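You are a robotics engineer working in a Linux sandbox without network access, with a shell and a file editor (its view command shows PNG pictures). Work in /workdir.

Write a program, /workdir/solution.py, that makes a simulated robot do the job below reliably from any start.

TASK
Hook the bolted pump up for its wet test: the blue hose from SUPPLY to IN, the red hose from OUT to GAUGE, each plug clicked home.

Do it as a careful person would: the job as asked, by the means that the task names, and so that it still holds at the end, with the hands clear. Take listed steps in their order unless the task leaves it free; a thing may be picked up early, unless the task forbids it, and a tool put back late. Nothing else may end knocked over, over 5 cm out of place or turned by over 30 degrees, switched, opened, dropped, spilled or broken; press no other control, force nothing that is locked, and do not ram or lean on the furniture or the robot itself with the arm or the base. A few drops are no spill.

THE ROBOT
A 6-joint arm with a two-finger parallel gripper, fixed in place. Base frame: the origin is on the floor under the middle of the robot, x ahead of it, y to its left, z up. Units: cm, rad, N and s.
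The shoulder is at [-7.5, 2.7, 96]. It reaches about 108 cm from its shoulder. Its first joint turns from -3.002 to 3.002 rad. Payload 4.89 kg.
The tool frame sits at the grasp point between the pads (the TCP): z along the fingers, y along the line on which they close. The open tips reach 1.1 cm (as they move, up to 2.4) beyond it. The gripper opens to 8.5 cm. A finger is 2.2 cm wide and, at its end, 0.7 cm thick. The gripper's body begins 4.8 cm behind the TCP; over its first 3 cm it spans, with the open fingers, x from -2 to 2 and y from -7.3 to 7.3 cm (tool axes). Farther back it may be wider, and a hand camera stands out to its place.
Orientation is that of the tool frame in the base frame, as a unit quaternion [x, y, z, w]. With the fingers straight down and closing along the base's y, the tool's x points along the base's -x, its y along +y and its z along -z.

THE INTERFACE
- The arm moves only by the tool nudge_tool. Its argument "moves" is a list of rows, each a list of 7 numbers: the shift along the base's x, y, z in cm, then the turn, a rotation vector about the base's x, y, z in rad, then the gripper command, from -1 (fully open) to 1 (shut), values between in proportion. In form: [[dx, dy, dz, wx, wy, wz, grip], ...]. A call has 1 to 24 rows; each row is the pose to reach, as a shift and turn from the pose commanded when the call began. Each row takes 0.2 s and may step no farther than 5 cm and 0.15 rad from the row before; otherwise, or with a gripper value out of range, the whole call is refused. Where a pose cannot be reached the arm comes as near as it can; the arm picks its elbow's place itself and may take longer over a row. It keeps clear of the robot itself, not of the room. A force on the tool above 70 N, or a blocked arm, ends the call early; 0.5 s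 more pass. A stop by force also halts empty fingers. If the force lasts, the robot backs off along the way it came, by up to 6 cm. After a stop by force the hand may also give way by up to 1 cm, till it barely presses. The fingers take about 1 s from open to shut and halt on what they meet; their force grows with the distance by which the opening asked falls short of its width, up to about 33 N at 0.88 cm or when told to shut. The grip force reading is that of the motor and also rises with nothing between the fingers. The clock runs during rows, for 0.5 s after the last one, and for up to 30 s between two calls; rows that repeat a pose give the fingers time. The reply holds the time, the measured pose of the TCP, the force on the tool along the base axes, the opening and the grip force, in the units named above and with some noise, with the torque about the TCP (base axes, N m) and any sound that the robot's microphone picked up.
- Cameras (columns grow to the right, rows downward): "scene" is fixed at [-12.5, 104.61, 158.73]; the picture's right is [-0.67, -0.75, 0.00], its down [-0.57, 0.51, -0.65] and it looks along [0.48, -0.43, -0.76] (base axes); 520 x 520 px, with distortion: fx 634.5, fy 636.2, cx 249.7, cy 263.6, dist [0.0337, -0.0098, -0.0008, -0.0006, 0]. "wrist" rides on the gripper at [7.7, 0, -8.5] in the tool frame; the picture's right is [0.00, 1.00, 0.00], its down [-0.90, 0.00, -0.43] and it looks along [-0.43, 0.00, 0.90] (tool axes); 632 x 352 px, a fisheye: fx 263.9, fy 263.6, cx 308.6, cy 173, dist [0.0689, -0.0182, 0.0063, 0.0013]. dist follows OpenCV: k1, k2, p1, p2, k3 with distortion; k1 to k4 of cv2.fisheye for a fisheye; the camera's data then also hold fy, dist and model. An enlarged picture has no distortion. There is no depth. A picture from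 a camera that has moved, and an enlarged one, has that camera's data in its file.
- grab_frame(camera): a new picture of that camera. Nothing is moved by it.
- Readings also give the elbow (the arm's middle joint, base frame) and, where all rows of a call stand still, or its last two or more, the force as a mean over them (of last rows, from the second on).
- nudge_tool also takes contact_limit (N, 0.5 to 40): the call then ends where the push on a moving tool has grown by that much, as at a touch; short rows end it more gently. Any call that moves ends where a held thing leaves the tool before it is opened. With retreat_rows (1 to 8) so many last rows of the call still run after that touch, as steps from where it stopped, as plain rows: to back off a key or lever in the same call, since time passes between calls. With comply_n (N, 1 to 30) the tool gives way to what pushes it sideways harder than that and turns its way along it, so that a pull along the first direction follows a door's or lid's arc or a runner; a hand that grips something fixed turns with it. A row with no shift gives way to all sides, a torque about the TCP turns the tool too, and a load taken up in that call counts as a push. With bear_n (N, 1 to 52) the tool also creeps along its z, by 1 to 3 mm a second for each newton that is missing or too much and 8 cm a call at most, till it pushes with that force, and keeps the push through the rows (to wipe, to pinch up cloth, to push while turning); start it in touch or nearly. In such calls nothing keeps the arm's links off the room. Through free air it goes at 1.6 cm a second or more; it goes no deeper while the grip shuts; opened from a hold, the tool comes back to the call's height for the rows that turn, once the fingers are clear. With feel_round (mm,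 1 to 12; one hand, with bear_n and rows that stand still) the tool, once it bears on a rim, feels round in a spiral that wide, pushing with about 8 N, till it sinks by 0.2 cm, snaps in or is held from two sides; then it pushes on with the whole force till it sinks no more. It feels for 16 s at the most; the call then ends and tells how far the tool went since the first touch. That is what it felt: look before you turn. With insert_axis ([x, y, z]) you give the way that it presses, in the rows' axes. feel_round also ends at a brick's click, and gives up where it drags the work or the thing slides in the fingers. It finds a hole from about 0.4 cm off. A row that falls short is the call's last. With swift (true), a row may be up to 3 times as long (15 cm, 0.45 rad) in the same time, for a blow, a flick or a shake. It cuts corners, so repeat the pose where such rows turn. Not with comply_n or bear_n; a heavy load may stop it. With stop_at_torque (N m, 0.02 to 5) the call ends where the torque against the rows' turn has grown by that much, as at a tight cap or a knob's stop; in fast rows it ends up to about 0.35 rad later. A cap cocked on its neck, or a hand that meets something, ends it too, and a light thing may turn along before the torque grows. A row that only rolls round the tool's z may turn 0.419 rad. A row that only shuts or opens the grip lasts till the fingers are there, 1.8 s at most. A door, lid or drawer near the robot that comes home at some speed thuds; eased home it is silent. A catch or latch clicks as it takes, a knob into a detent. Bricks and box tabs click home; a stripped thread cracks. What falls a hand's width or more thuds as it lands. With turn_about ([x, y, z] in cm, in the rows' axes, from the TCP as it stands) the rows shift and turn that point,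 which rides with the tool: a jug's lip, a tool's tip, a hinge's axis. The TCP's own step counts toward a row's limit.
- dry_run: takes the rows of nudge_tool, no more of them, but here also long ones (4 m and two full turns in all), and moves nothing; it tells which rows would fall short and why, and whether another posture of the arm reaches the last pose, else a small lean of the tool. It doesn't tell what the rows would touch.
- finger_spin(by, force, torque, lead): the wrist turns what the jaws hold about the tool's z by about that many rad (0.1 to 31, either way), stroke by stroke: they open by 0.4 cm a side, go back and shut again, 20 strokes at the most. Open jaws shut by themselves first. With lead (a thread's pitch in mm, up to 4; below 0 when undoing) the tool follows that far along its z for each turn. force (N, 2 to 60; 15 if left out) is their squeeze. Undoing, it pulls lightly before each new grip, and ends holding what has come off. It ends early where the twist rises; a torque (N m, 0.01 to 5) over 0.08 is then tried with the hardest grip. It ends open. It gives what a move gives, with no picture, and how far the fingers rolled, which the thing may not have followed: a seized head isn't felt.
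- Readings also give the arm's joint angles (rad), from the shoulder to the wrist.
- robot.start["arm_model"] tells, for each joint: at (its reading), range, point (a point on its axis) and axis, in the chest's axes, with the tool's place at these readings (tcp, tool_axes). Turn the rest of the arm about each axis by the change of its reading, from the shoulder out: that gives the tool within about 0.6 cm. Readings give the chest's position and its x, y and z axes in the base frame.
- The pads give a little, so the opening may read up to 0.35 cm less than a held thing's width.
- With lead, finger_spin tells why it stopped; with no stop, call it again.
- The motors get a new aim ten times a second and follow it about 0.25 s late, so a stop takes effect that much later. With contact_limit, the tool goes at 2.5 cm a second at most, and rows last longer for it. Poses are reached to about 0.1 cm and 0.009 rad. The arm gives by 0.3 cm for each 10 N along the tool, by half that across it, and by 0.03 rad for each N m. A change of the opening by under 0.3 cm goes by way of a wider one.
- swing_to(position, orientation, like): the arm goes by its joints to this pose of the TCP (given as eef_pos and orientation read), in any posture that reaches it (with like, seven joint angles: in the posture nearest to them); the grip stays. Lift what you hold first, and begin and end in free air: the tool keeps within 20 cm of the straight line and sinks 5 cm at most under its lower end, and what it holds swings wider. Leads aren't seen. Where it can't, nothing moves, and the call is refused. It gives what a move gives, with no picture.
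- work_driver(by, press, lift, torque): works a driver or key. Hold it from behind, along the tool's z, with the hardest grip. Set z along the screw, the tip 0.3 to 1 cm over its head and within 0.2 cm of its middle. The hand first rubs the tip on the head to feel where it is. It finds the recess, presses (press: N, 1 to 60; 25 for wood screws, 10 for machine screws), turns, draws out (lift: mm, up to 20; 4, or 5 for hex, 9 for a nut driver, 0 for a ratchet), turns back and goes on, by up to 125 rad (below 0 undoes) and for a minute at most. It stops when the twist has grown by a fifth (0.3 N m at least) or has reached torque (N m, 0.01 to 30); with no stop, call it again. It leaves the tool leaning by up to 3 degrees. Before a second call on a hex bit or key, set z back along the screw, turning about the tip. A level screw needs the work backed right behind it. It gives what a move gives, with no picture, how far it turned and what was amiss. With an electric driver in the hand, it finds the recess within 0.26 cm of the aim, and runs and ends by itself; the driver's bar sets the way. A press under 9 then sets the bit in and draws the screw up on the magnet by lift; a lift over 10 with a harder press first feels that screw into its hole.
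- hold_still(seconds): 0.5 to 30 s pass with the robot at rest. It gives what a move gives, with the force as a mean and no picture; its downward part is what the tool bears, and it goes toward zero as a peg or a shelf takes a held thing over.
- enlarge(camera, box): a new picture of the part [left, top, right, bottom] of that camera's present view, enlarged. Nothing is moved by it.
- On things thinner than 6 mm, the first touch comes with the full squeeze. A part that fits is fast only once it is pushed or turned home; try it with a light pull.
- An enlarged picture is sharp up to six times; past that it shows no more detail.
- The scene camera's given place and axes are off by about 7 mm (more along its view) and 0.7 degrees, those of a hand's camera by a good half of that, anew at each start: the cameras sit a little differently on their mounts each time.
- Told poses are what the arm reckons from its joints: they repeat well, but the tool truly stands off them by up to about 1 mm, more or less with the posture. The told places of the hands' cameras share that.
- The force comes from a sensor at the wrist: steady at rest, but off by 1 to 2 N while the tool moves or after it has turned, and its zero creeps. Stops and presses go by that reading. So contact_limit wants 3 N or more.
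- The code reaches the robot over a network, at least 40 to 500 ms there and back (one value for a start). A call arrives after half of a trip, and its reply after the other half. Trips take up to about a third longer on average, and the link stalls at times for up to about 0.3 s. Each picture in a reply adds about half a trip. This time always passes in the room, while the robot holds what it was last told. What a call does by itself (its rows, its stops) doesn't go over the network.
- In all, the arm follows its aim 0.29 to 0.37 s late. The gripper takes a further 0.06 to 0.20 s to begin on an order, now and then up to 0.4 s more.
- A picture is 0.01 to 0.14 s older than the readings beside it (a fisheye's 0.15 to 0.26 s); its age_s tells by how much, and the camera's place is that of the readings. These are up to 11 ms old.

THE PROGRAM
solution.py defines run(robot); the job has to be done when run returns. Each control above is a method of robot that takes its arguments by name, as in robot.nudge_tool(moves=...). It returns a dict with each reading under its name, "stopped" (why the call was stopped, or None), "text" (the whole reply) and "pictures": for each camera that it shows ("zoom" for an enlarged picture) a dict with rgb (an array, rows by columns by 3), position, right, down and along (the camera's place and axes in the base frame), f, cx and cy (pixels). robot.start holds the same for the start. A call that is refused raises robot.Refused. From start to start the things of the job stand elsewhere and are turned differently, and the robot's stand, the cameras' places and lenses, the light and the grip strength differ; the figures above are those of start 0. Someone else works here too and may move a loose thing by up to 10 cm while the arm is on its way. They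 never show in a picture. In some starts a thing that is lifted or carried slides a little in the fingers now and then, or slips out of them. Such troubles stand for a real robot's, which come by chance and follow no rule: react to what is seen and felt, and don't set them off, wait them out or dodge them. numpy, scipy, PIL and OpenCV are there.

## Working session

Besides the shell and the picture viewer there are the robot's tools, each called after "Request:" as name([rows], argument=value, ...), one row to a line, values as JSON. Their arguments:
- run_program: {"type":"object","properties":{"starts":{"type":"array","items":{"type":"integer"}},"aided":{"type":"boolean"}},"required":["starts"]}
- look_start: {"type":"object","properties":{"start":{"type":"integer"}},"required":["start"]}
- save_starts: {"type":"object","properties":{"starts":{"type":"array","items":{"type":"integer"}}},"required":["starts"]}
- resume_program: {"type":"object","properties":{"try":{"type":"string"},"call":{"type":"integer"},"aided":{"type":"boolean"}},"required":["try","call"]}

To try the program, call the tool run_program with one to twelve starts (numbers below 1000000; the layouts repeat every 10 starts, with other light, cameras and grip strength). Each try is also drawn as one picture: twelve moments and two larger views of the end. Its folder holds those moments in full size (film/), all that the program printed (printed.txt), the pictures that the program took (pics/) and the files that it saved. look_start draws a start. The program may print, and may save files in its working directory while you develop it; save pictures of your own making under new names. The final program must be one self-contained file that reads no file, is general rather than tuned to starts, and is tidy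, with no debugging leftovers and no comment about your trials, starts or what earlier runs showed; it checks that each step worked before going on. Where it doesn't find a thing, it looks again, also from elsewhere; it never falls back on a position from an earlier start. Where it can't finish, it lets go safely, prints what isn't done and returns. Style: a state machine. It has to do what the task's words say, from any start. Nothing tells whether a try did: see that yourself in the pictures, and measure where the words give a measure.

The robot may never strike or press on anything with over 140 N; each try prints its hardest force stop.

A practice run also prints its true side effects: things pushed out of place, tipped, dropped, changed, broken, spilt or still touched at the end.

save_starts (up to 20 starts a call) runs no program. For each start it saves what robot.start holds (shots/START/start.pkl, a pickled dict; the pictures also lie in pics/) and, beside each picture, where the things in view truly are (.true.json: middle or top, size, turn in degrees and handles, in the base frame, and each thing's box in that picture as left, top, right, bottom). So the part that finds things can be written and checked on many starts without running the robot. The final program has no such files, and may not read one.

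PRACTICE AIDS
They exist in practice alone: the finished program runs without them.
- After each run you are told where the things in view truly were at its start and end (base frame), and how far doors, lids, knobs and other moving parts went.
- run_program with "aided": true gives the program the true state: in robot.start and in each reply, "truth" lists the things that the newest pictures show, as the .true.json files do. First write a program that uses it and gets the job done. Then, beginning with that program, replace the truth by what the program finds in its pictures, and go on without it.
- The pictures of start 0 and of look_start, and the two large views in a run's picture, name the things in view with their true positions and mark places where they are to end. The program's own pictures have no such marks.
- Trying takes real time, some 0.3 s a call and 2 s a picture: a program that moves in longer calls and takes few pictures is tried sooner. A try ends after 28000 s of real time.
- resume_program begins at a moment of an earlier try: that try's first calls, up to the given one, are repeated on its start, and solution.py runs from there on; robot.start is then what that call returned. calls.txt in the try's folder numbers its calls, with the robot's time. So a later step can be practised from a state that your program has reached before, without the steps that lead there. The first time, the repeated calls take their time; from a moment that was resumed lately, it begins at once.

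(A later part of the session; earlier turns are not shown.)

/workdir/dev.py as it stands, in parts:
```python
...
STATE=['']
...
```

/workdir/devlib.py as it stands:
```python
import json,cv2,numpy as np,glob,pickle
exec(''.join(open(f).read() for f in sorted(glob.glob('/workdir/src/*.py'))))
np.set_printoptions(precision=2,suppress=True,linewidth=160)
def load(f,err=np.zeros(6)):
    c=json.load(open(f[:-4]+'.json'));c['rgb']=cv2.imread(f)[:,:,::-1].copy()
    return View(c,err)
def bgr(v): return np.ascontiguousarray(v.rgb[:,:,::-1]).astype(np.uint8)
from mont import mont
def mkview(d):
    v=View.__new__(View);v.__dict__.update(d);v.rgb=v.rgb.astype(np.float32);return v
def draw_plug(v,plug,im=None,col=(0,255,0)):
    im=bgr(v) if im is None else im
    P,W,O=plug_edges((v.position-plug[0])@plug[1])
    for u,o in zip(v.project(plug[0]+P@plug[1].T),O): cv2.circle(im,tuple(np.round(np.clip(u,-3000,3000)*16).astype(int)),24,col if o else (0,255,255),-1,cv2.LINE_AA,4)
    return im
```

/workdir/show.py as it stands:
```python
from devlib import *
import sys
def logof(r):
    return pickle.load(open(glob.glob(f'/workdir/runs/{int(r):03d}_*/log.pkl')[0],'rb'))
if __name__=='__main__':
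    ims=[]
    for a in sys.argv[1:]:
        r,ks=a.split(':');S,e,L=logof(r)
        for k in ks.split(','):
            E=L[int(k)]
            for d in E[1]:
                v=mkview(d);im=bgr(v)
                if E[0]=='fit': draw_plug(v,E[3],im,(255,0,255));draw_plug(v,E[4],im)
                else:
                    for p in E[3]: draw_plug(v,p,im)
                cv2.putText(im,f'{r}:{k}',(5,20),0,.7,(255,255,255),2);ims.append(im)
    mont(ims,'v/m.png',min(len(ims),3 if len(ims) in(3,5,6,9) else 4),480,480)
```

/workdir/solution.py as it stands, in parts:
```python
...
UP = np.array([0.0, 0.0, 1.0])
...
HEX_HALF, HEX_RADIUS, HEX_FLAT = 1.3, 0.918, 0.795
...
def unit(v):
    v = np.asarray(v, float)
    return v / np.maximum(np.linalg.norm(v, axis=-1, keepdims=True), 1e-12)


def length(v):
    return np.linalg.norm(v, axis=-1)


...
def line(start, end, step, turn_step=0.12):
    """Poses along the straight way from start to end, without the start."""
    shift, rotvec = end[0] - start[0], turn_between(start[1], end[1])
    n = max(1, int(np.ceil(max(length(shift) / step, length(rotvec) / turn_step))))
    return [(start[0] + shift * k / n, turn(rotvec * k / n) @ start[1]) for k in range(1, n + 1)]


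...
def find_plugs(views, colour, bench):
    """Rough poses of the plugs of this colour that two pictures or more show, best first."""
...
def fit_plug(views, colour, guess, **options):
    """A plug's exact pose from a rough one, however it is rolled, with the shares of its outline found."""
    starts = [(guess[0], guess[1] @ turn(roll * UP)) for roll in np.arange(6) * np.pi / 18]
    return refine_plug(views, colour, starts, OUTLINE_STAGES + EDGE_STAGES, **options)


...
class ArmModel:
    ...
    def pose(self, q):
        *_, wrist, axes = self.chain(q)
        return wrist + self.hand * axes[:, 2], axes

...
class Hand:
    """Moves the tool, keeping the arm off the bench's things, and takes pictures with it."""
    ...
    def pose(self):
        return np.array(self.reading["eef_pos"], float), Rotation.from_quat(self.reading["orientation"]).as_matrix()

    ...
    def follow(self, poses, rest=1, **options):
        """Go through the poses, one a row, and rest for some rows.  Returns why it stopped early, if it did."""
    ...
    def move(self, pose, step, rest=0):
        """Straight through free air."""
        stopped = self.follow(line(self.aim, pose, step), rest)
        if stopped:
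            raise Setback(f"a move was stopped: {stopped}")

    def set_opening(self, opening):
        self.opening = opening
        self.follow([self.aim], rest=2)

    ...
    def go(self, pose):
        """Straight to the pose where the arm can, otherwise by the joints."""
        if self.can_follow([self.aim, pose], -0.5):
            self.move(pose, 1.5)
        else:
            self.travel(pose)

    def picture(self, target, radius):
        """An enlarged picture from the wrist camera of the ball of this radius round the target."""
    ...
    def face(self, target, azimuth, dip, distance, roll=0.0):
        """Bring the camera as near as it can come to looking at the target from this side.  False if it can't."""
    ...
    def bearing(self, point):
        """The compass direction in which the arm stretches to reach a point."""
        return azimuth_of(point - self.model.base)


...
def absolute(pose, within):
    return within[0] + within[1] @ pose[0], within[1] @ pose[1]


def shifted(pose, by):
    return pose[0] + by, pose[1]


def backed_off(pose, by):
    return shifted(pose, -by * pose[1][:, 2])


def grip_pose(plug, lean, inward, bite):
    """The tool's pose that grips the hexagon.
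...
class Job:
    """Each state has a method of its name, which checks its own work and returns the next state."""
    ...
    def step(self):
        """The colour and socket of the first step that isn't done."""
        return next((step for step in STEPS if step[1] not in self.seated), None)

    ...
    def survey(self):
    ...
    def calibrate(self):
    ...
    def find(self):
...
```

Request:
run_program(starts=[0,1,9,14])

```text
start 0: the program crashed; ended at 353 s after 154 calls; force stops 0; side effects: none; picture: runs/021_start0/film.png
truly, at the start (base frame, cm): blue test hose middle [26.5, 46.8, 74.5]; blue hose plug middle [23.0, 57.8, 74.8], turned 7.0 degrees; blue hose plug middle [31.0, 57.5, 74.8], turned 8.0 degrees; red test hose middle [25.3, 88.4, 74.5]; red hose plug middle [23.4, 77.0, 74.8], turned 21.0 degrees; red hose plug middle [31.3, 78.5, 74.8], turned 21.0 degrees
truly, at the end (base frame, cm): blue test hose middle [23.3, 47.3, 74.5]; blue hose plug middle [23.6, 58.2, 74.8], turned -29.0 degrees; blue hose plug middle [29.1, 57.2, 74.8], turned 6.0 degrees; red test hose middle [25.3, 88.4, 74.5]; red hose plug middle [23.4, 77.0, 74.8], turned 21.0 degrees; red hose plug middle [31.3, 78.5, 74.8], turned 21.0 degrees; piston middle [37.0, 12.4, 74.8], turned -90.0 degrees
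90:1.81 50:1.81 90:1.81 50:1.81 90:1.81 50:1.81 90:1.81 50:1.81 90:1.76 50:1.81 90:1.81 50:1.81 90:1.81 50:1.81 Traceback (most recent call last):
  File "<frozen runpy>", line 203, in _run_module_as_main
  File "<frozen runpy>", line 88, in _run_code
  File "solution.py", line 1414, in run
    h.go(backed_off(g,4));h.move(g,1,1)
    ~~~~^^^^^^^^^^^^^^^^^
  File "solution.py", line 796, in go
    self.travel(pose)
    ~~~~~~~~~~~^^^^^^
  File "solution.py", line 786, in travel
    raise Setback("no clear way leads there")
<run_path>.Setback: no clear way leads there

start 1: the program crashed; ended at 338 s after 164 calls; force stops 0; side effects: none; picture: runs/021_start1/film.png
truly, at the start (base frame, cm): blue test hose middle [34.0, 33.1, 74.5]; blue hose plug middle [27.3, 40.8, 74.8], turned 48.0 degrees; blue hose plug middle [33.8, 45.5, 74.8], turned 50.0 degrees; red test hose middle [22.1, 74.0, 74.5]; red hose plug middle [22.8, 62.5, 74.8], turned 34.0 degrees; red hose plug middle [30.1, 65.7, 74.8], turned 34.0 degrees
truly, at the end (base frame, cm): blue test hose middle [24.9, 32.5, 74.5]; blue hose plug middle [24.5, 42.2, 74.8], turned 12.0 degrees; blue hose plug middle [29.4, 43.6, 74.8], turned 27.0 degrees; red test hose middle [22.1, 74.0, 74.5]; red hose plug middle [22.8, 62.5, 74.8], turned 34.0 degrees; red hose plug middle [30.1, 65.7, 74.8], turned 34.0 degrees
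90:1.81 50:1.81 90:1.81 50:1.81 90:1.78 50:1.81 
90 LOST 1.81 h 14.0 at [-1.7  1.1  0. ] 50:1.81 90:1.81 50:1.81 90:1.81 50:1.81 90:1.81 50:1.81 90:1.81 Traceback (most recent call last):
  File "<frozen runpy>", line 203, in _run_module_as_main
  File "<frozen runpy>", line 88, in _run_code
  File "solution.py", line 1414, in run
    h.go(backed_off(g,4));h.move(g,1,1)
    ~~~~^^^^^^^^^^^^^^^^^
  File "solution.py", line 796, in go
    self.travel(pose)
    ~~~~~~~~~~~^^^^^^
  File "solution.py", line 786, in travel
    raise Setback("no clear way leads there")
<run_path>.Setback: no clear way leads there

start 9: the program crashed; ended at 422 s after 208 calls; force stops 0; side effects: none; picture: runs/021_start9/film.png
truly, at the start (base frame, cm): blue test hose middle [31.0, 35.6, 74.5]; blue hose plug middle [26.9, 46.4, 74.8], turned 10.0 degrees; blue hose plug middle [34.9, 46.5, 74.8], turned 11.0 degrees; red test hose middle [30.6, 84.0, 74.5]; red hose plug middle [27.6, 72.8, 74.8], turned 15.0 degrees; red hose plug middle [35.5, 73.5, 74.8], turned 16.0 degrees
truly, at the end (base frame, cm): blue test hose middle [25.1, 37.0, 74.5]; blue hose plug middle [27.6, 47.5, 74.8], turned -36.0 degrees; blue hose plug middle [32.2, 46.0, 74.8], turned -4.0 degrees; red test hose middle [30.6, 84.0, 74.5]; red hose plug middle [27.6, 72.8, 74.8], turned 15.0 degrees; red hose plug middle [35.5, 73.5, 74.8], turned 16.0 degrees
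90:1.8 50:1.8 90:1.76 50:1.8 90:1.8 50:1.8 90:1.8 50:1.8 90:1.8 50:1.8 90:1.8 50:1.8 90:1.76 50:1.8 90:1.76 50:1.8 90:1.76 50:1.8 90:1.8 50:1.8 Traceback (most recent call last):
  File "<frozen runpy>", line 203, in _run_module_as_main
  File "<frozen runpy>", line 88, in _run_code
  File "solution.py", line 1414, in run
    h.go(backed_off(g,4));h.move(g,1,1)
    ~~~~^^^^^^^^^^^^^^^^^
  File "solution.py", line 796, in go
    self.travel(pose)
    ~~~~~~~~~~~^^^^^^
  File "solution.py", line 786, in travel
    raise Setback("no clear way leads there")
<run_path>.Setback: no clear way leads there

start 14: the program crashed; ended at 398 s after 195 calls; force stops 0; side effects: none; picture: runs/021_start14/film.png
truly, at the start (base frame, cm): blue test hose middle [31.1, 32.8, 74.5]; blue hose plug middle [26.9, 43.6, 74.8], turned 11.0 degrees; blue hose plug middle [34.9, 43.8, 74.8], turned 12.0 degrees; red test hose middle [28.7, 77.5, 74.5]; red hose plug middle [23.6, 67.1, 74.8], turned 4.0 degrees; red hose plug middle [31.5, 66.2, 74.8], turned 4.0 degrees; hook-up chart middle [73.9, 66.2, 87.3], turned -92.0 degrees
truly, at the end (base frame, cm): blue test hose middle [23.6, 35.9, 74.5]; blue hose plug middle [25.3, 47.0, 74.8], turned -35.0 degrees; blue hose plug middle [32.0, 44.1, 74.8], turned -11.0 degrees; red test hose middle [28.7, 77.5, 74.5]; red hose plug middle [23.6, 67.1, 74.8], turned 4.0 degrees; red hose plug middle [31.5, 66.2, 74.8], turned 4.0 degrees
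90:1.8 50:1.8 90:1.8 50:1.8 90:1.76 50:1.8 90:1.8 50:1.8 90:1.8 50:1.8 90:1.76 50:1.8 90:1.76 50:1.8 
90 LOST 1.76 h 14.0 at [-1.5  1.9  0.1] 50:1.8 90:1.76 50:1.8 Traceback (most recent call last):
  File "<frozen runpy>", line 203, in _run_module_as_main
  File "<frozen runpy>", line 88, in _run_code
  File "solution.py", line 1414, in run
    h.go(backed_off(g,4));h.move(g,1,1)
    ~~~~^^^^^^^^^^^^^^^^^
  File "solution.py", line 796, in go
    self.travel(pose)
    ~~~~~~~~~~~^^^^^^
  File "solution.py", line 786, in travel
    raise Setback("no clear way leads there")
<run_path>.Setback: no clear way leads there
```

```bash
cd /workdir && for r in 017 018 019; do grep -n "^FW\|FW *=" runs/${r}_start1/solution.py; done; tail -5 runs/021_start1/calls.txt | cut -c1-300; grep -n "left the tool" runs/02[01]*/calls.txt | cut -c1-250
```

```text
1399:FW,DZ,OP=0.5,0,0
1399:FW,DZ,OP=0,0,1.4
1399:FW,DZ,OP=0,0,0
160 331.5 s nudge_tool
161 334.3 s nudge_tool
162 336.5 s nudge_tool
163 338.1 s nudge_tool
164 338.3 s enlarge
```

```bash
cd /workdir && cat > e9.py <<'EOF'
np.set_printoptions(precision=1,suppress=True,linewidth=200)
def run(robot):
  try:
    J=Job(robot);h=J.hand;J.survey();J.calibrate();J.find();B=h.bench
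    p=min(J.plugs,key=lambda q:q[0][0]);home=None;lost=True;g0=None
    for k in range(24):
        bite=(.66,.87)[k%2]
        if lost:
            V=[h.picture(p[0],8) for rb in (-1.2,.3) if h.face(p[0],h.bearing(p[0])+rb,1.0,18)]
            p=min(find_plugs(V,'blue',B),key=lambda q:length(q[0]-p[0]));p2,_=fit_plug(V,'blue',p)
            if home is not None: print('at',p2[0]-home,end=' ')
            p=p2
        else:
            p,_=fit_plug([h.picture(p0[0],5)],'blue',p0,belief=lambda q:[(q[0][2]-B.top-HEX_FLAT)/.02,q[1][2,2]/.01])
        home=p[0]
        if k==0: p0=p
        G=lambda p:grip_pose(p,np.radians(50),unit(np.cross(p[1][:,2],np.cross(p[1][:,2],UP))),bite)
        g=G(p);h.opening=4.2
        h.go(backed_off(g,4));h.move(g,1,1);f=h.force
        h.set_opening(0);W=h.width;f=(h.force-f)[2]
        s=h.follow(line(h.aim,shifted(g,14*UP),1.5),2);lost=h.width<1
        print(f'\n{bite} LOST {W} f{f:.0f} h {h.pose[0][2]-g[0][2]:.1f}' if lost else f'{f:.0f}',end=' ')
        if not lost:
            h.follow(line(h.aim,G(p0),1.5),0);lost=h.width<1
            if lost: print(f'\nLOST going down h {h.pose[0][2]-g[0][2]:.1f}',end=' ')
        h.set_opening(4.2);h.move(backed_off(h.aim,4),1.5,1)
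  except Setback as e: print(k,e)
EOF
cat src/*.py e9.py > solution.py
```

```text
(no output)
```

Request:
run_program(starts=[0,1,9,14,3,11], aided=true)

```text
start 0: the program ran to its end; ended at 527 s after 239 calls; force stops 0; side effects: none; picture: runs/022_start0/film.png
truly, at the start (base frame, cm): blue test hose middle [26.5, 46.8, 74.5]; blue hose plug middle [23.0, 57.8, 74.8], turned 7.0 degrees; blue hose plug middle [31.0, 57.5, 74.8], turned 8.0 degrees; red test hose middle [25.3, 88.4, 74.5]; red hose plug middle [23.4, 77.0, 74.8], turned 21.0 degrees; red hose plug middle [31.3, 78.5, 74.8], turned 21.0 degrees
truly, at the end (base frame, cm): blue test hose middle [25.5, 47.2, 74.5]; blue hose plug middle [23.0, 57.9, 74.8], turned -12.0 degrees; blue hose plug middle [28.6, 58.2, 74.8], turned 21.0 degrees; red test hose middle [25.3, 88.4, 74.5]; red hose plug middle [23.4, 77.0, 74.8], turned 21.0 degrees; red hose plug middle [31.3, 78.5, 74.8], turned 21.0 degrees
-0 
0.87 LOST 1.81 f2 h 8.0 at [0.  0.4 0. ] 0 3 0 4 0 3 0 3 -0 4 -0 2 -0 3 0 2 -0 2 0 2 
0.66 LOST 1.81 f-0 h 10.2 at [-0.2  0.8  0. ] 4

start 1: the program ran to its end; ended at 491 s after 243 calls; force stops 1, the hardest at 70 N; side effects: none; picture: runs/022_start1/film.png
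truly, at the start (base frame, cm): blue test hose middle [34.0, 33.1, 74.5]; blue hose plug middle [27.3, 40.8, 74.8], turned 48.0 degrees; blue hose plug middle [33.8, 45.5, 74.8], turned 50.0 degrees; red test hose middle [22.1, 74.0, 74.5]; red hose plug middle [22.8, 62.5, 74.8], turned 34.0 degrees; red hose plug middle [30.1, 65.7, 74.8], turned 34.0 degrees
truly, at the end (base frame, cm): blue test hose middle [32.8, 32.9, 74.5]; blue hose plug middle [27.4, 40.8, 74.8], turned 34.0 degrees; blue hose plug middle [29.0, 43.6, 74.8], turned 74.0 degrees; red test hose middle [22.1, 74.0, 74.5]; red hose plug middle [22.8, 62.5, 74.8], turned 34.0 degrees; red hose plug middle [30.1, 65.7, 74.8], turned 34.0 degrees; piston middle [37.0, 2.4, 74.8], turned -90.0 degrees; piston middle [37.0, -2.3, 74.8], turned -90.0 degrees; wobble plate middle [28.0, -4.0, 74.6], turned -90.0 degrees

0.66 LOST 1.81 f0 h 7.2 at [-0.3  0.4  0.1] 3 
0.66 LOST 1.81 f1 h 12.4 at [-0.6  1.1  0. ] 2 0 4 0 3 
0.66 LOST 1.81 f-1 h 14.0 at [-0.4  0.2  0. ] 2 0 3 -0 3 
0.66 LOST 1.81 f0 h 10.3 at [-0.3  0.3 -0. ] 5 0 
0.87 LOST 1.81 f5 h 8.1 at [-0.2 -0.  -0. ] 0 5 -0 5 -0 4

start 9: the program ran to its end; ended at 484 s after 248 calls; force stops 0; side effects: none; picture: runs/022_start9/film.png
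truly, at the start (base frame, cm): blue test hose middle [31.0, 35.6, 74.5]; blue hose plug middle [26.9, 46.4, 74.8], turned 10.0 degrees; blue hose plug middle [34.9, 46.5, 74.8], turned 11.0 degrees; red test hose middle [30.6, 84.0, 74.5]; red hose plug middle [27.6, 72.8, 74.8], turned 15.0 degrees; red hose plug middle [35.5, 73.5, 74.8], turned 16.0 degrees
truly, at the end (base frame, cm): blue test hose middle [29.9, 35.8, 74.5]; blue hose plug middle [27.0, 46.5, 74.8], turned -9.0 degrees; blue hose plug middle [32.3, 46.9, 74.8], turned 23.0 degrees; red test hose middle [30.6, 84.0, 74.5]; red hose plug middle [27.6, 72.8, 74.8], turned 15.0 degrees; red hose plug middle [35.5, 73.5, 74.8], turned 16.0 degrees
-0 4 
0.66 LOST 1.8 f1 h 13.9 at [-0.3  1.2  0. ] 3 -0 4 0 2 -0 
0.87 LOST 1.8 f3 h 14.0 at [-1.5  1.4  0. ] 0 5 0 2 0 3 0 
0.87 LOST 1.8 f3 h 8.7 at [-0.2  0.4  0.1] -0 5 -0 3 0 4

start 14: the program ran to its end; ended at 514 s after 257 calls; force stops 0; side effects: none; picture: runs/022_start14/film.png
truly, at the start (base frame, cm): blue test hose middle [31.1, 32.8, 74.5]; blue hose plug middle [26.9, 43.6, 74.8], turned 11.0 degrees; blue hose plug middle [34.9, 43.8, 74.8], turned 12.0 degrees; red test hose middle [28.7, 77.5, 74.5]; red hose plug middle [23.6, 67.1, 74.8], turned 4.0 degrees; red hose plug middle [31.5, 66.2, 74.8], turned 4.0 degrees; hook-up chart middle [73.9, 66.2, 87.3], turned -92.0 degrees
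truly, at the end (base frame, cm): blue test hose middle [30.0, 33.0, 74.5]; blue hose plug middle [26.9, 43.6, 74.8], turned -9.0 degrees; blue hose plug middle [32.5, 44.2, 74.8], turned 23.0 degrees; red test hose middle [28.7, 77.5, 74.5]; red hose plug middle [23.6, 67.1, 74.8], turned 4.0 degrees; red hose plug middle [31.5, 66.2, 74.8], turned 4.0 degrees
-0 
0.87 LOST 1.8 f4 h 8.1 at [-0.   0.7  0. ] 
0.66 LOST 1.8 f1 h 9.7 at [ 0.3  0.7 -0. ] 3 
0.66 LOST 1.8 f0 h 8.3 at [0.1 0.7 0.1] 5 1 4 2 4 0 4 0 
0.87 LOST 1.8 f4 h 8.8 at [ 0.1  0.7 -0. ] 1 2 2 
0.87 LOST 1.8 f2 h 8.3 at [-0.   0.6 -0. ] 3 4 2 
0.87 LOST 1.8 f4 h 13.4 at [-0.1  0.6  0.1] -0 4

start 3: the program ran to its end; ended at 493 s after 238 calls; force stops 0; side effects: none; picture: runs/022_start3/film.png
truly, at the start (base frame, cm): blue test hose middle [31.6, 48.8, 74.5]; blue hose plug middle [23.0, 56.7, 74.8], turned 37.0 degrees; blue hose plug middle [30.1, 60.3, 74.8], turned 38.0 degrees; red test hose middle [29.5, 80.7, 74.5]; red hose plug middle [22.3, 71.6, 74.8], turned -8.0 degrees; red hose plug middle [29.9, 69.1, 74.8], turned -8.0 degrees
truly, at the end (base frame, cm): blue test hose middle [30.3, 48.5, 74.5]; blue hose plug middle [23.0, 56.7, 74.8], turned 17.0 degrees; blue hose plug middle [27.3, 59.4, 74.8], turned 51.0 degrees; red test hose middle [29.5, 80.7, 74.5]; red hose plug middle [22.3, 71.6, 74.8], turned -8.0 degrees; red hose plug middle [29.9, 69.1, 74.8], turned -8.0 degrees
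0 3 0 3 -0 2 -0 3 -0 4 -0 4 1 3 0 4 0 3 0 4 -0 3 -0 4

start 11: the program ran to its end; ended at 447 s after 233 calls; force stops 0; side effects: none; picture: runs/022_start11/film.png
truly, at the start (base frame, cm): blue test hose middle [34.0, 33.1, 74.5]; blue hose plug middle [27.3, 40.8, 74.8], turned 48.0 degrees; blue hose plug middle [33.8, 45.5, 74.8], turned 50.0 degrees; red test hose middle [22.1, 74.0, 74.5]; red hose plug middle [22.8, 62.5, 74.8], turned 34.0 degrees; red hose plug middle [30.1, 65.7, 74.8], turned 34.0 degrees; piston middle [37.0, 2.4, 74.8], turned -90.0 degrees; piston middle [37.0, -2.3, 74.8], turned -90.0 degrees
truly, at the end (base frame, cm): blue test hose middle [32.7, 32.8, 74.5]; blue hose plug middle [27.1, 40.7, 74.8], turned 30.0 degrees; blue hose plug middle [29.0, 43.6, 74.8], turned 75.0 degrees; red test hose middle [22.1, 74.0, 74.5]; red hose plug middle [22.8, 62.5, 74.8], turned 34.0 degrees; red hose plug middle [30.1, 65.7, 74.8], turned 34.0 degrees; piston middle [37.0, 2.4, 74.8], turned -90.0 degrees; piston middle [37.0, -2.3, 74.8], turned -90.0 degrees; wobble plate middle [28.0, -4.0, 74.6], turned -90.0 degrees
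0 4 1 3 1 4 1 5 0 4 -0 4 0 3 0 4 0 4 0 3 0 2 0 2
```

```bash
cd /workdir && cat > inj.py <<'EOF'
# ---- development: drop each plug once at a random point of its way
_f2=Hand.follow
INJ={}
def follow(self,poses,rest=1,**o):
    if STATE[0] in('carry','align') and JOB.step and self.opening==0:
        if 'rng' not in INJ: INJ['rng']=np.random.default_rng(int(np.sum(self.lens['rgb'][::7,::7].astype(int)))+SEED)
        if JOB.step not in INJ: INJ[JOB.step]=int(INJ['rng'].integers(6,24 if JOB.anchor else 36))
        n=INJ[JOB.step];poses=list(poses)
        if 0<n<=len(poses):
            _f2(self,poses[:n],0,**o);INJ[JOB.step]=-1
            print('DROP',JOB.step[1],STATE[0],(absolute(JOB.held,self.pose)[0]-JOB.socket).round(0),absolute(JOB.held,self.pose)[1][2,2].round(1))
            self.opening=2.6;_f2(self,[self.aim],3);self.opening=0;_f2(self,[self.aim],3)
            return 'injected drop'
        if n>0: INJ[JOB.step]-=len(poses)
    return _f2(self,poses,rest,**o)
Hand.follow=follow
SEED=0
EOF
python - <<'EOF'
import re
s=open('/workdir/show.py').read()
s=s.replace("""    return pickle.load(open(glob.glob(f'/workdir/runs/{int(r):03d}_*/log.pkl')[0],'rb'))""","""    r,_,s=str(r).partition('.')
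    return pickle.load(open(glob.glob(f'/workdir/runs/{int(r):03d}_start{s or "*"}/log.pkl')[0],'rb'))""")
open('/workdir/show.py','w').write(s)
EOF
cat src/*.py dev.py > solution.py
```

```text
(no output)
```

Request:
run_program(starts=[0,1,2,4,5,6,7,8,9,14])

```text
start 0: the program ran to its end; ended at 529 s after 216 calls; force stops 0; side effects: none; picture: runs/023_start0/film.png
truly, at the start (base frame, cm): blue test hose middle [26.5, 46.8, 74.5]; blue hose plug middle [23.0, 57.8, 74.8], turned 7.0 degrees; blue hose plug middle [31.0, 57.5, 74.8], turned 8.0 degrees; red test hose middle [25.3, 88.4, 74.5]; red hose plug middle [23.4, 77.0, 74.8], turned 21.0 degrees; red hose plug middle [31.3, 78.5, 74.8], turned 21.0 degrees
truly, at the end (base frame, cm): blue test hose middle [41.6, 55.8, 96.3]; blue hose plug middle [41.0, 47.3, 85.9], turned 58.0 degrees; blue hose plug middle [41.0, 64.1, 85.9], turned -2.0 degrees; red test hose middle [41.7, 86.5, 96.3]; red hose plug middle [41.0, 94.7, 85.9], turned 170.0 degrees; red hose plug middle [41.0, 77.9, 85.9], turned -140.0 degrees; wobble plate middle [28.0, 6.0, 74.6], turned -90.0 degrees
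CARRY: a move was stopped: stopped in row 7: the held thing left the tool; the commanded pose is now the measured one
[289.4] relay ('red', 'OUT')
CARRY: the fingers hold no plug: they are 0.63 cm apart

start 1: the program ran to its end; ended at 472 s after 220 calls; force stops 0; side effects: none; picture: runs/023_start1/film.png
truly, at the start (base frame, cm): blue test hose middle [34.0, 33.1, 74.5]; blue hose plug middle [27.3, 40.8, 74.8], turned 48.0 degrees; blue hose plug middle [33.8, 45.5, 74.8], turned 50.0 degrees; red test hose middle [22.1, 74.0, 74.5]; red hose plug middle [22.8, 62.5, 74.8], turned 34.0 degrees; red hose plug middle [30.1, 65.7, 74.8], turned 34.0 degrees
truly, at the end (base frame, cm): blue test hose middle [43.2, 44.8, 93.0]; blue hose plug middle [41.0, 37.4, 85.9], turned 61.0 degrees; blue hose plug middle [41.0, 54.1, 85.9], turned -2.0 degrees; red test hose middle [41.3, 76.4, 96.3]; red hose plug middle [41.0, 84.7, 85.9], turned -179.0 degrees; red hose plug middle [41.0, 67.9, 85.9], turned -139.0 degrees; piston middle [37.0, 2.4, 74.8], turned -90.0 degrees; piston middle [37.0, -2.3, 74.8], turned -90.0 degrees; wobble plate middle [28.0, -4.0, 74.6], turned -90.0 degrees
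the nose did not enter the bore; trying again
ALIGN: the plug doesn't come to rest over the bore
ALIGN: the plug doesn't show clearly between the fingers
the nose did not enter the bore; trying again

start 2: the program ran to its end; ended at 418 s after 200 calls; force stops 0; side effects: none; picture: runs/023_start2/film.png
truly, at the start (base frame, cm): blue test hose middle [37.9, 38.7, 74.5]; blue hose plug middle [30.7, 47.5, 74.8], turned 37.0 degrees; blue hose plug middle [38.1, 50.4, 74.8], turned 38.0 degrees; red test hose middle [36.7, 89.4, 74.5]; red hose plug middle [28.9, 80.8, 74.8], turned -12.0 degrees; red hose plug middle [36.3, 77.8, 74.8], turned -12.0 degrees
truly, at the end (base frame, cm): blue test hose middle [46.6, 50.7, 96.2]; blue hose plug middle [46.0, 42.3, 85.9], turned 59.0 degrees; blue hose plug middle [46.0, 59.2, 86.0], turned 2.0 degrees; red test hose middle [46.3, 81.3, 96.3]; red hose plug middle [46.0, 89.7, 85.9], turned 180.0 degrees; red hose plug middle [46.0, 72.9, 86.0], turned -139.0 degrees
ALIGN: the plug doesn't show clearly between the fingers
[274.5] relay ('red', 'OUT')

start 4: the program ran to its end; ended at 392 s after 180 calls; force stops 0; side effects: none; picture: runs/023_start4/film.png
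truly, at the start (base frame, cm): blue test hose middle [31.1, 32.8, 74.5]; blue hose plug middle [26.9, 43.6, 74.8], turned 11.0 degrees; blue hose plug middle [34.9, 43.8, 74.8], turned 12.0 degrees; red test hose middle [28.7, 77.5, 74.5]; red hose plug middle [23.6, 67.1, 74.8], turned 4.0 degrees; red hose plug middle [31.5, 66.2, 74.8], turned 4.0 degrees; piston middle [37.0, 2.4, 74.8], turned -90.0 degrees
truly, at the end (base frame, cm): blue test hose middle [43.4, 44.6, 95.0]; blue hose plug middle [41.0, 37.3, 85.9], turned 57.0 degrees; blue hose plug middle [41.0, 54.1, 85.9], turned -180.0 degrees; red test hose middle [41.6, 76.5, 96.3]; red hose plug middle [41.0, 84.7, 85.9], turned -175.0 degrees; red hose plug middle [41.0, 67.9, 85.9], turned -138.0 degrees; piston middle [37.0, 2.4, 74.8], turned -90.0 degrees; piston middle [37.0, -2.3, 74.8], turned -90.0 degrees; wobble plate middle [28.0, -4.0, 74.6], turned -90.0 degrees
CARRY: a move was stopped: stopped in row 7: the held thing left the tool; the commanded pose is now the measured one
the nose did not enter the bore; trying again
the nose did not enter the bore; trying again

start 5: the program ran to its end; ended at 361 s after 176 calls; force stops 0; side effects: none; picture: runs/023_start5/film.png
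truly, at the start (base frame, cm): blue test hose middle [27.0, 49.2, 74.5]; blue hose plug middle [28.6, 60.6, 74.8], turned -20.0 degrees; blue hose plug middle [35.6, 56.9, 74.8], turned -17.0 degrees; red test hose middle [29.2, 88.7, 74.5]; red hose plug middle [26.3, 77.5, 74.8], turned 16.0 degrees; red hose plug middle [34.2, 78.3, 74.8], turned 16.0 degrees
truly, at the end (base frame, cm): blue test hose middle [46.2, 55.7, 96.3]; blue hose plug middle [46.0, 47.3, 86.0], turned 53.0 degrees; blue hose plug middle [45.9, 64.1, 86.0], turned -13.0 degrees; red test hose middle [46.4, 86.4, 96.3]; red hose plug middle [46.0, 94.7, 85.9], turned -163.0 degrees; red hose plug middle [46.0, 77.9, 85.9], turned -138.0 degrees
[209.5] relay ('red', 'OUT')

start 6: the program ran to its end; ended at 390 s after 167 calls; force stops 0; side effects: none; picture: runs/023_start6/film.png
truly, at the start (base frame, cm): blue test hose middle [37.1, 47.8, 74.5]; blue hose plug middle [31.5, 57.9, 74.8], turned 19.0 degrees; blue hose plug middle [39.4, 59.2, 74.8], turned 20.0 degrees; red test hose middle [36.2, 90.7, 74.5]; red hose plug middle [36.6, 79.1, 74.8], turned 32.0 degrees; red hose plug middle [44.0, 82.1, 74.8], turned 32.0 degrees; piston middle [47.0, 2.4, 74.8], turned -90.0 degrees
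truly, at the end (base frame, cm): blue test hose middle [51.3, 45.8, 96.3]; blue hose plug middle [51.0, 37.3, 85.9], turned 59.0 degrees; blue hose plug middle [50.9, 54.1, 86.0], turned -13.0 degrees; red test hose middle [51.5, 76.3, 96.3]; red hose plug middle [51.0, 84.7, 85.9], turned 168.0 degrees; red hose plug middle [51.0, 67.9, 86.0], turned -130.0 degrees; wobble plate middle [38.0, -4.0, 74.6], turned -90.0 degrees
[231.2] relay ('red', 'OUT')

start 7: the program ran to its end; ended at 362 s after 167 calls; force stops 0; side effects: none; picture: runs/023_start7/film.png
truly, at the start (base frame, cm): blue test hose middle [42.1, 27.8, 74.5]; blue hose plug middle [36.3, 37.4, 74.8], turned 11.0 degrees; blue hose plug middle [44.0, 39.6, 74.8], turned 26.0 degrees; red test hose middle [33.6, 90.3, 74.5]; red hose plug middle [34.2, 78.7, 74.8], turned 33.0 degrees; red hose plug middle [41.6, 81.9, 74.8], turned 34.0 degrees
truly, at the end (base frame, cm): blue test hose middle [51.6, 45.9, 96.3]; blue hose plug middle [51.0, 37.3, 85.9], turned 60.0 degrees; blue hose plug middle [51.0, 54.1, 86.0], turned -8.0 degrees; red test hose middle [51.6, 76.4, 96.3]; red hose plug middle [51.0, 84.7, 85.9], turned 178.0 degrees; red hose plug middle [51.0, 67.9, 85.9], turned -130.0 degrees; piston middle [47.0, 2.4, 74.8], turned -90.0 degrees; wobble plate middle [38.0, -4.0, 74.6], turned -90.0 degrees
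[212.9] relay ('red', 'OUT')

start 8: the program ran to its end; ended at 322 s after 167 calls; force stops 0; side effects: none; picture: runs/023_start8/film.png
truly, at the start (base frame, cm): blue test hose middle [46.6, 28.4, 74.5]; blue hose plug middle [41.4, 38.8, 74.8], turned 16.0 degrees; blue hose plug middle [49.4, 39.7, 74.8], turned 17.0 degrees; red test hose middle [39.2, 82.9, 74.5]; red hose plug middle [41.1, 71.4, 74.8], turned 40.0 degrees; red hose plug middle [48.1, 75.4, 74.8], turned 40.0 degrees
truly, at the end (base frame, cm): blue test hose middle [56.5, 45.8, 96.3]; blue hose plug middle [56.0, 37.3, 85.9], turned 54.0 degrees; blue hose plug middle [56.0, 54.1, 85.9], turned 7.0 degrees; red test hose middle [56.6, 76.3, 96.3]; red hose plug middle [56.0, 84.7, 85.9], turned 174.0 degrees; red hose plug middle [56.0, 67.9, 85.9], turned -130.0 degrees
[192.9] relay ('red', 'OUT')

start 9: the program ran to its end; ended at 380 s after 181 calls; force stops 0; side effects: none; picture: runs/023_start9/film.png
truly, at the start (base frame, cm): blue test hose middle [31.0, 35.6, 74.5]; blue hose plug middle [26.9, 46.4, 74.8], turned 10.0 degrees; blue hose plug middle [34.9, 46.5, 74.8], turned 11.0 degrees; red test hose middle [30.6, 84.0, 74.5]; red hose plug middle [27.6, 72.8, 74.8], turned 15.0 degrees; red hose plug middle [35.5, 73.5, 74.8], turned 16.0 degrees
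truly, at the end (base frame, cm): blue test hose middle [46.3, 45.8, 96.3]; blue hose plug middle [46.0, 37.3, 85.9], turned 54.0 degrees; blue hose plug middle [45.9, 54.1, 86.0], turned -7.0 degrees; red test hose middle [46.2, 76.3, 96.3]; red hose plug middle [45.9, 84.7, 85.9], turned 176.0 degrees; red hose plug middle [46.0, 67.9, 85.9], turned -134.0 degrees
the nose did not enter the bore; trying again
[239.8] relay ('red', 'OUT')

start 14: the program ran to its end; ended at 321 s after 156 calls; force stops 0; side effects: none; picture: runs/023_start14/film.png
truly, at the start (base frame, cm): blue test hose middle [31.1, 32.8, 74.5]; blue hose plug middle [26.9, 43.6, 74.8], turned 11.0 degrees; blue hose plug middle [34.9, 43.8, 74.8], turned 12.0 degrees; red test hose middle [28.7, 77.5, 74.5]; red hose plug middle [23.6, 67.1, 74.8], turned 4.0 degrees; red hose plug middle [31.5, 66.2, 74.8], turned 4.0 degrees; hook-up chart middle [73.9, 66.2, 87.3], turned -92.0 degrees
truly, at the end (base frame, cm): blue test hose middle [42.4, 45.6, 91.8]; blue hose plug middle [41.0, 37.4, 85.9], turned 59.0 degrees; blue hose plug middle [41.0, 54.1, 85.9], turned 143.0 degrees; red test hose middle [41.3, 76.4, 96.3]; red hose plug middle [41.0, 84.7, 85.9], turned -178.0 degrees; red hose plug middle [41.0, 67.9, 86.0], turned -140.0 degrees
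```

```bash
cd /workdir && sed -n 4,200p runs/023_start1/dev.txt | cut -c1-170 | sed 's/stopped in row/row/; s/the force on the tool changed by as much as was asked; the commanded pose now lies on the row.s line, as far along as the tool got/TOUCH/' | head -130
```

```text
[ 54.8] find ('blue', 'SUPPLY')
    find#0 2 [27.37 40.55 74.75][-0.59  0.81  0.05] [33.95 45.25 74.75][-0.58  0.82  0.02]
[ 63.7] inspect ('blue', 'SUPPLY')
    fit#1 [27.39 40.56 74.79] [-0.58  0.81  0.01] d [0.02 0.01 0.04] shares [0.91 0.95]
    plan cost 0.13 lean 50 tool [-0.37  0.53 -0.76] az 60 1.0 None cpu 3.7
[ 72.7] grip ('blue', 'SUPPLY')
    fit#2 [27.38 40.56 74.8 ] [-0.58  0.81  0.01] d [-0.01 -0.    0.01] shares [0.84 0.98 1.  ]
    held [-0.19 -0.    2.4 ] [0.77 0.   0.64] w 1.81
[ 87.0] carry ('blue', 'SUPPLY')
[ 97.2] align ('blue', 'SUPPLY')
    held#3 [-0.19 -0.03  2.38] lean 50.9 share 0.87 w 1.81
    held#4 [-0.16 -0.05  2.38] lean 50.8 share 0.93 w 1.81
[102.1] enter ('blue', 'SUPPLY')
    follow None None F [-0.5  0.   4.3] w 1.81 h 0.65
[108.1] push ('blue', 'SUPPLY')
    follow None snap F [ 0.18  0.63 15.69] w 1.81 h 0.02
[110.7] tug ('blue', 'SUPPLY')
    follow None None F [1.36 0.85 1.14] w 1.81 h 0.01
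    follow None None F [ -0.05  -1.51 -10.07] w 1.81 h 0.02
    follow None None F [-2.1 -2.8 -3.7] w 1.81 h 0.01
[115.0] release ('blue', 'SUPPLY')
[119.5] find ('blue', 'IN')
    find#5 2 [33.19 38.75 76.5 ][-0.73  0.21 -0.65]
[125.7] inspect ('blue', 'IN')
    fit#6 [33.1  38.79 76.61] [-0.75  0.19 -0.63] d [-0.09  0.05  0.11] shares [1.   0.85]
    plan cost 0.15 lean 55 tool [ 0.08  0.53 -0.85] az -40 1.0 None cpu 4.5
[136.5] grip ('blue', 'IN')
    fit#7 [33.13 38.79 76.59] [-0.75  0.19 -0.64] d [ 0.03 -0.   -0.01] shares [1.   0.83 1.  ]
    held [0.18 0.   1.93] [0.82 0.   0.57] w 1.55
[148.6] carry ('blue', 'IN')
[155.7] align ('blue', 'IN')
    held#8 [-0.04  0.04  2.24] lean 52.7 share 0.89 w 1.55
    held#9 [ 0.04 -0.01  2.18] lean 57.7 share 0.98 w 1.55
    held#10 [0.18 0.02 2.  ] lean 51.8 share 0.84 w 1.55
    held#11 [-0.02 -0.01  2.22] lean 52.6 share 1.00 w 1.55
    held#12 [-0.09 -0.02  2.29] lean 54.9 share 1.00 w 1.55
[169.9] enter ('blue', 'IN')
    follow row 13: TOUCH None F [ 
the nose did not enter the bore; trying again
[175.0] align ('blue', 'IN')
    held#13 [-0.02  0.03  2.18] lean 51.3 share 0.89 w 1.55
    held#14 [-0.06 -0.04  2.15] lean 53.1 share 0.98 w 1.55
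    held#15 [-0.07  0.04  2.25] lean 52.9 share 0.96 w 1.55
    held#16 [-0.17  0.    2.46] lean 60.9 share 0.98 w 1.55
    held#17 [ 0.05 -0.02  2.22] lean 58.2 share 1.00 w 1.55
ALIGN: the plug doesn't come to rest over the bore
[193.2] recover ('blue', 'IN')
[206.7] find ('blue', 'IN')
    find#18 2 [37.98 32.18 79.44][-0.26 -0.47 -0.85]
[215.1] inspect ('blue', 'IN')
    fit#19 [38.07 32.21 79.45] [-0.22 -0.46 -0.86] d [0.09 0.03 0.  ] shares [0.91 1.  ]
    plan cost 1.39 lean 75 tool [ 0.88 -0.11 -0.46] az -5 1.0 None cpu 3.5
[226.8] grip ('blue', 'IN')
    fit#20 [38.07 32.21 79.44] [-0.22 -0.46 -0.86] d [ 0.  0. -0.] shares [0.91 1.   0.96]
    follow row 12: TOUCH None F [-
    held [ 0.22 -0.    2.03] [ 0.97 -0.    0.26] w 1.81
[239.7] carry ('blue', 'IN')
[246.5] align ('blue', 'IN')
    held#21 [ 1.   -0.03  1.06] lean 25.0 share 0.36 w 1.81
ALIGN: the plug doesn't show clearly between the fingers
[247.7] recover ('blue', 'IN')
[262.7] find ('blue', 'IN')
    find#22 2 [38.19 32.11 79.5 ][-0.21 -0.46 -0.86] [41.39 37.07 86.02][-0.02 -0.09 -1.  ]
[271.2] inspect ('blue', 'IN')
    fit#23 [37.97 32.17 79.65] [-0.23 -0.45 -0.86] d [-0.22  0.06  0.15] shares [0.93 0.7 ]
    plan cost 1.50 lean 75 tool [ 0.85  0.01 -0.53] az -5 1.0 None cpu 3.5
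[282.9] grip ('blue', 'IN')
    fit#24 [37.97 32.15 79.62] [-0.23 -0.45 -0.86] d [-0.01 -0.02 -0.03] shares [0.93 0.7  0.98]
    follow row 12: TOUCH None F [-
    held [0.08 0.   2.25] [0.96 0.   0.26] w 1.81
[295.6] carry ('blue', 'IN')
[302.6] align ('blue', 'IN')
    held#25 [-0.03 -0.08  2.34] lean 73.9 share 0.76 w 1.81
    held#26 [-0.01 -0.08  2.32] lean 74.2 share 0.71 w 1.81
[307.5] enter ('blue', 'IN')
    follow None None F [ 0.3 -0.7  3.6] w 1.81 h 0.73
[313.3] push ('blue', 'IN')
    follow None snap F [ 1.23 -0.42 11.68] w 1.81 h -0.04
[315.9] tug ('blue', 'IN')
    follow None None F [ 0.9  -0.32  0.8 ] w 1.81 h -0.05
    follow None None F [ 2.78  2.03 -7.47] w 1.81 h -0.04
    follow None None F [ 2.4  1.8 -0.1] w 1.81 h -0.04
[320.2] release ('blue', 'IN')
[324.0] find ('red', 'OUT')
    find#27 2 [29.94 65.75 74.75][ 0.39 -0.92 -0.01] [22.59 62.57 74.75][ 0.39 -0.92 -0.  ]
[332.5] inspect ('red', 'OUT')
    fit#28 [30.   65.78 74.82] [ 0.4  -0.92  0.01] d [0.07 0.03 0.07] shares [0.91 0.94]
    plan cost 0.40 lean 55 tool [ 0.24 -0.53 -0.82] az 40 1.0 None cpu 4.2
[342.5] grip ('red', 'OUT')
    fit#29 [30.02 65.84 74.73] [ 0.4  -0.92 -0.  ] d [ 0.02  0.06 -0.09] shares [0.83 0.98 1.  ]
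    held [-0.2   0.    2.14] [0.82 0.   0.57] w 1.81
[355.0] carry ('red', 'OUT')
[365.4] align ('red', 'OUT')
    held#30 [-0.19 -0.07  2.08] lean 56.0 share 0.93 w 1.81
    held#31 [-0.23 -0.08  2.14] lean 55.7 share 0.91 w 1.81
[370.1] enter ('red', 'OUT')
    follow row 12: TOUCH None F [0
the nose did not enter the bore; trying again
[375.1] align ('red', 'OUT')
    held#32 [-0.19 -0.08  2.13] lean 56.0 share 0.91 w 1.81
    held#33 [-0.26 -0.11  2.12] lean 55.9 share 0.93 w 1.81
[380.4] enter ('red', 'OUT')
    follow None None F [ 0.5 -0.2  4.3] w 1.81 h 0.71
[386.2] push ('red', 'OUT')
    follow None snap F [ 0.83  0.06 12.99] w 1.81 h 0.11
[388.8] tug ('red', 'OUT')
    follow None None F [0.6  0.56 0.38] w 1.81 h 0.10
    follow None None F [-0.24 -0.28 -7.99] w 1.81 h 0.08
    follow None None F [-2.3 -2.1 -6.8] w 1.81 h 0.09
[393.4] release ('red', 'OUT')
[397.6] find ('red', 'GAUGE')
    find#34 2 [40.88 67.76 86.04][-0.06 -0.02 -1.  ] [37.63 74.16 76.76][ 0.19 -0.25 -0.95]
[403.6] inspect ('red', 'GAUGE')
    fit#35 [37.67 74.17 76.66] [ 0.2  -0.23 -0.95] d [ 0.04  0.01 -0.1 ] shares [0.98 0.96]
    plan cost 0.29 lean 50 tool [ 0.72  0.33 -0.61] az 10 -1.0 None cpu 3.7
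[419.4] grip ('red', 'GAUGE')
    fit#36 [37.67 74.16 76.69] [ 0.2  -0.23 -0.95] d [ 0.   -0.01  0.02] shares [0.98 0.96 0.96]
    held [0.07 0.   1.98] [0.76 0.   0.65] w 1.78
[432.5] carry ('red', 'GAUGE')
[438.3] align ('red', 'GAUGE')
    held#37 [-0.01 -0.07  2.07] lean 51.4 share 0.96 w 1.78
    held#38 [-0.01  0.01  2.05] lean 51.1 share 0.96 w 1.78
[443.1] enter ('red', 'GAUGE')
    follow None None F [0.4 0.  4.6] w 1.78 h 0.69
[449.4] push ('red', 'GAUGE')
    follow None snap F [-0.07 -0.99 12.26] w 1.78 h 0.08
[451.9] tug ('red', 'GAUGE')
    follow None None F [1.35 0.56 3.46] w 1.78 h 0.08
    follow None None F [ 0.14  0.2  -3.94] w 1.78 h 0.08
    follow None None F [-0.7 -0.4 -1.8] w 1.78 h 0.08
```

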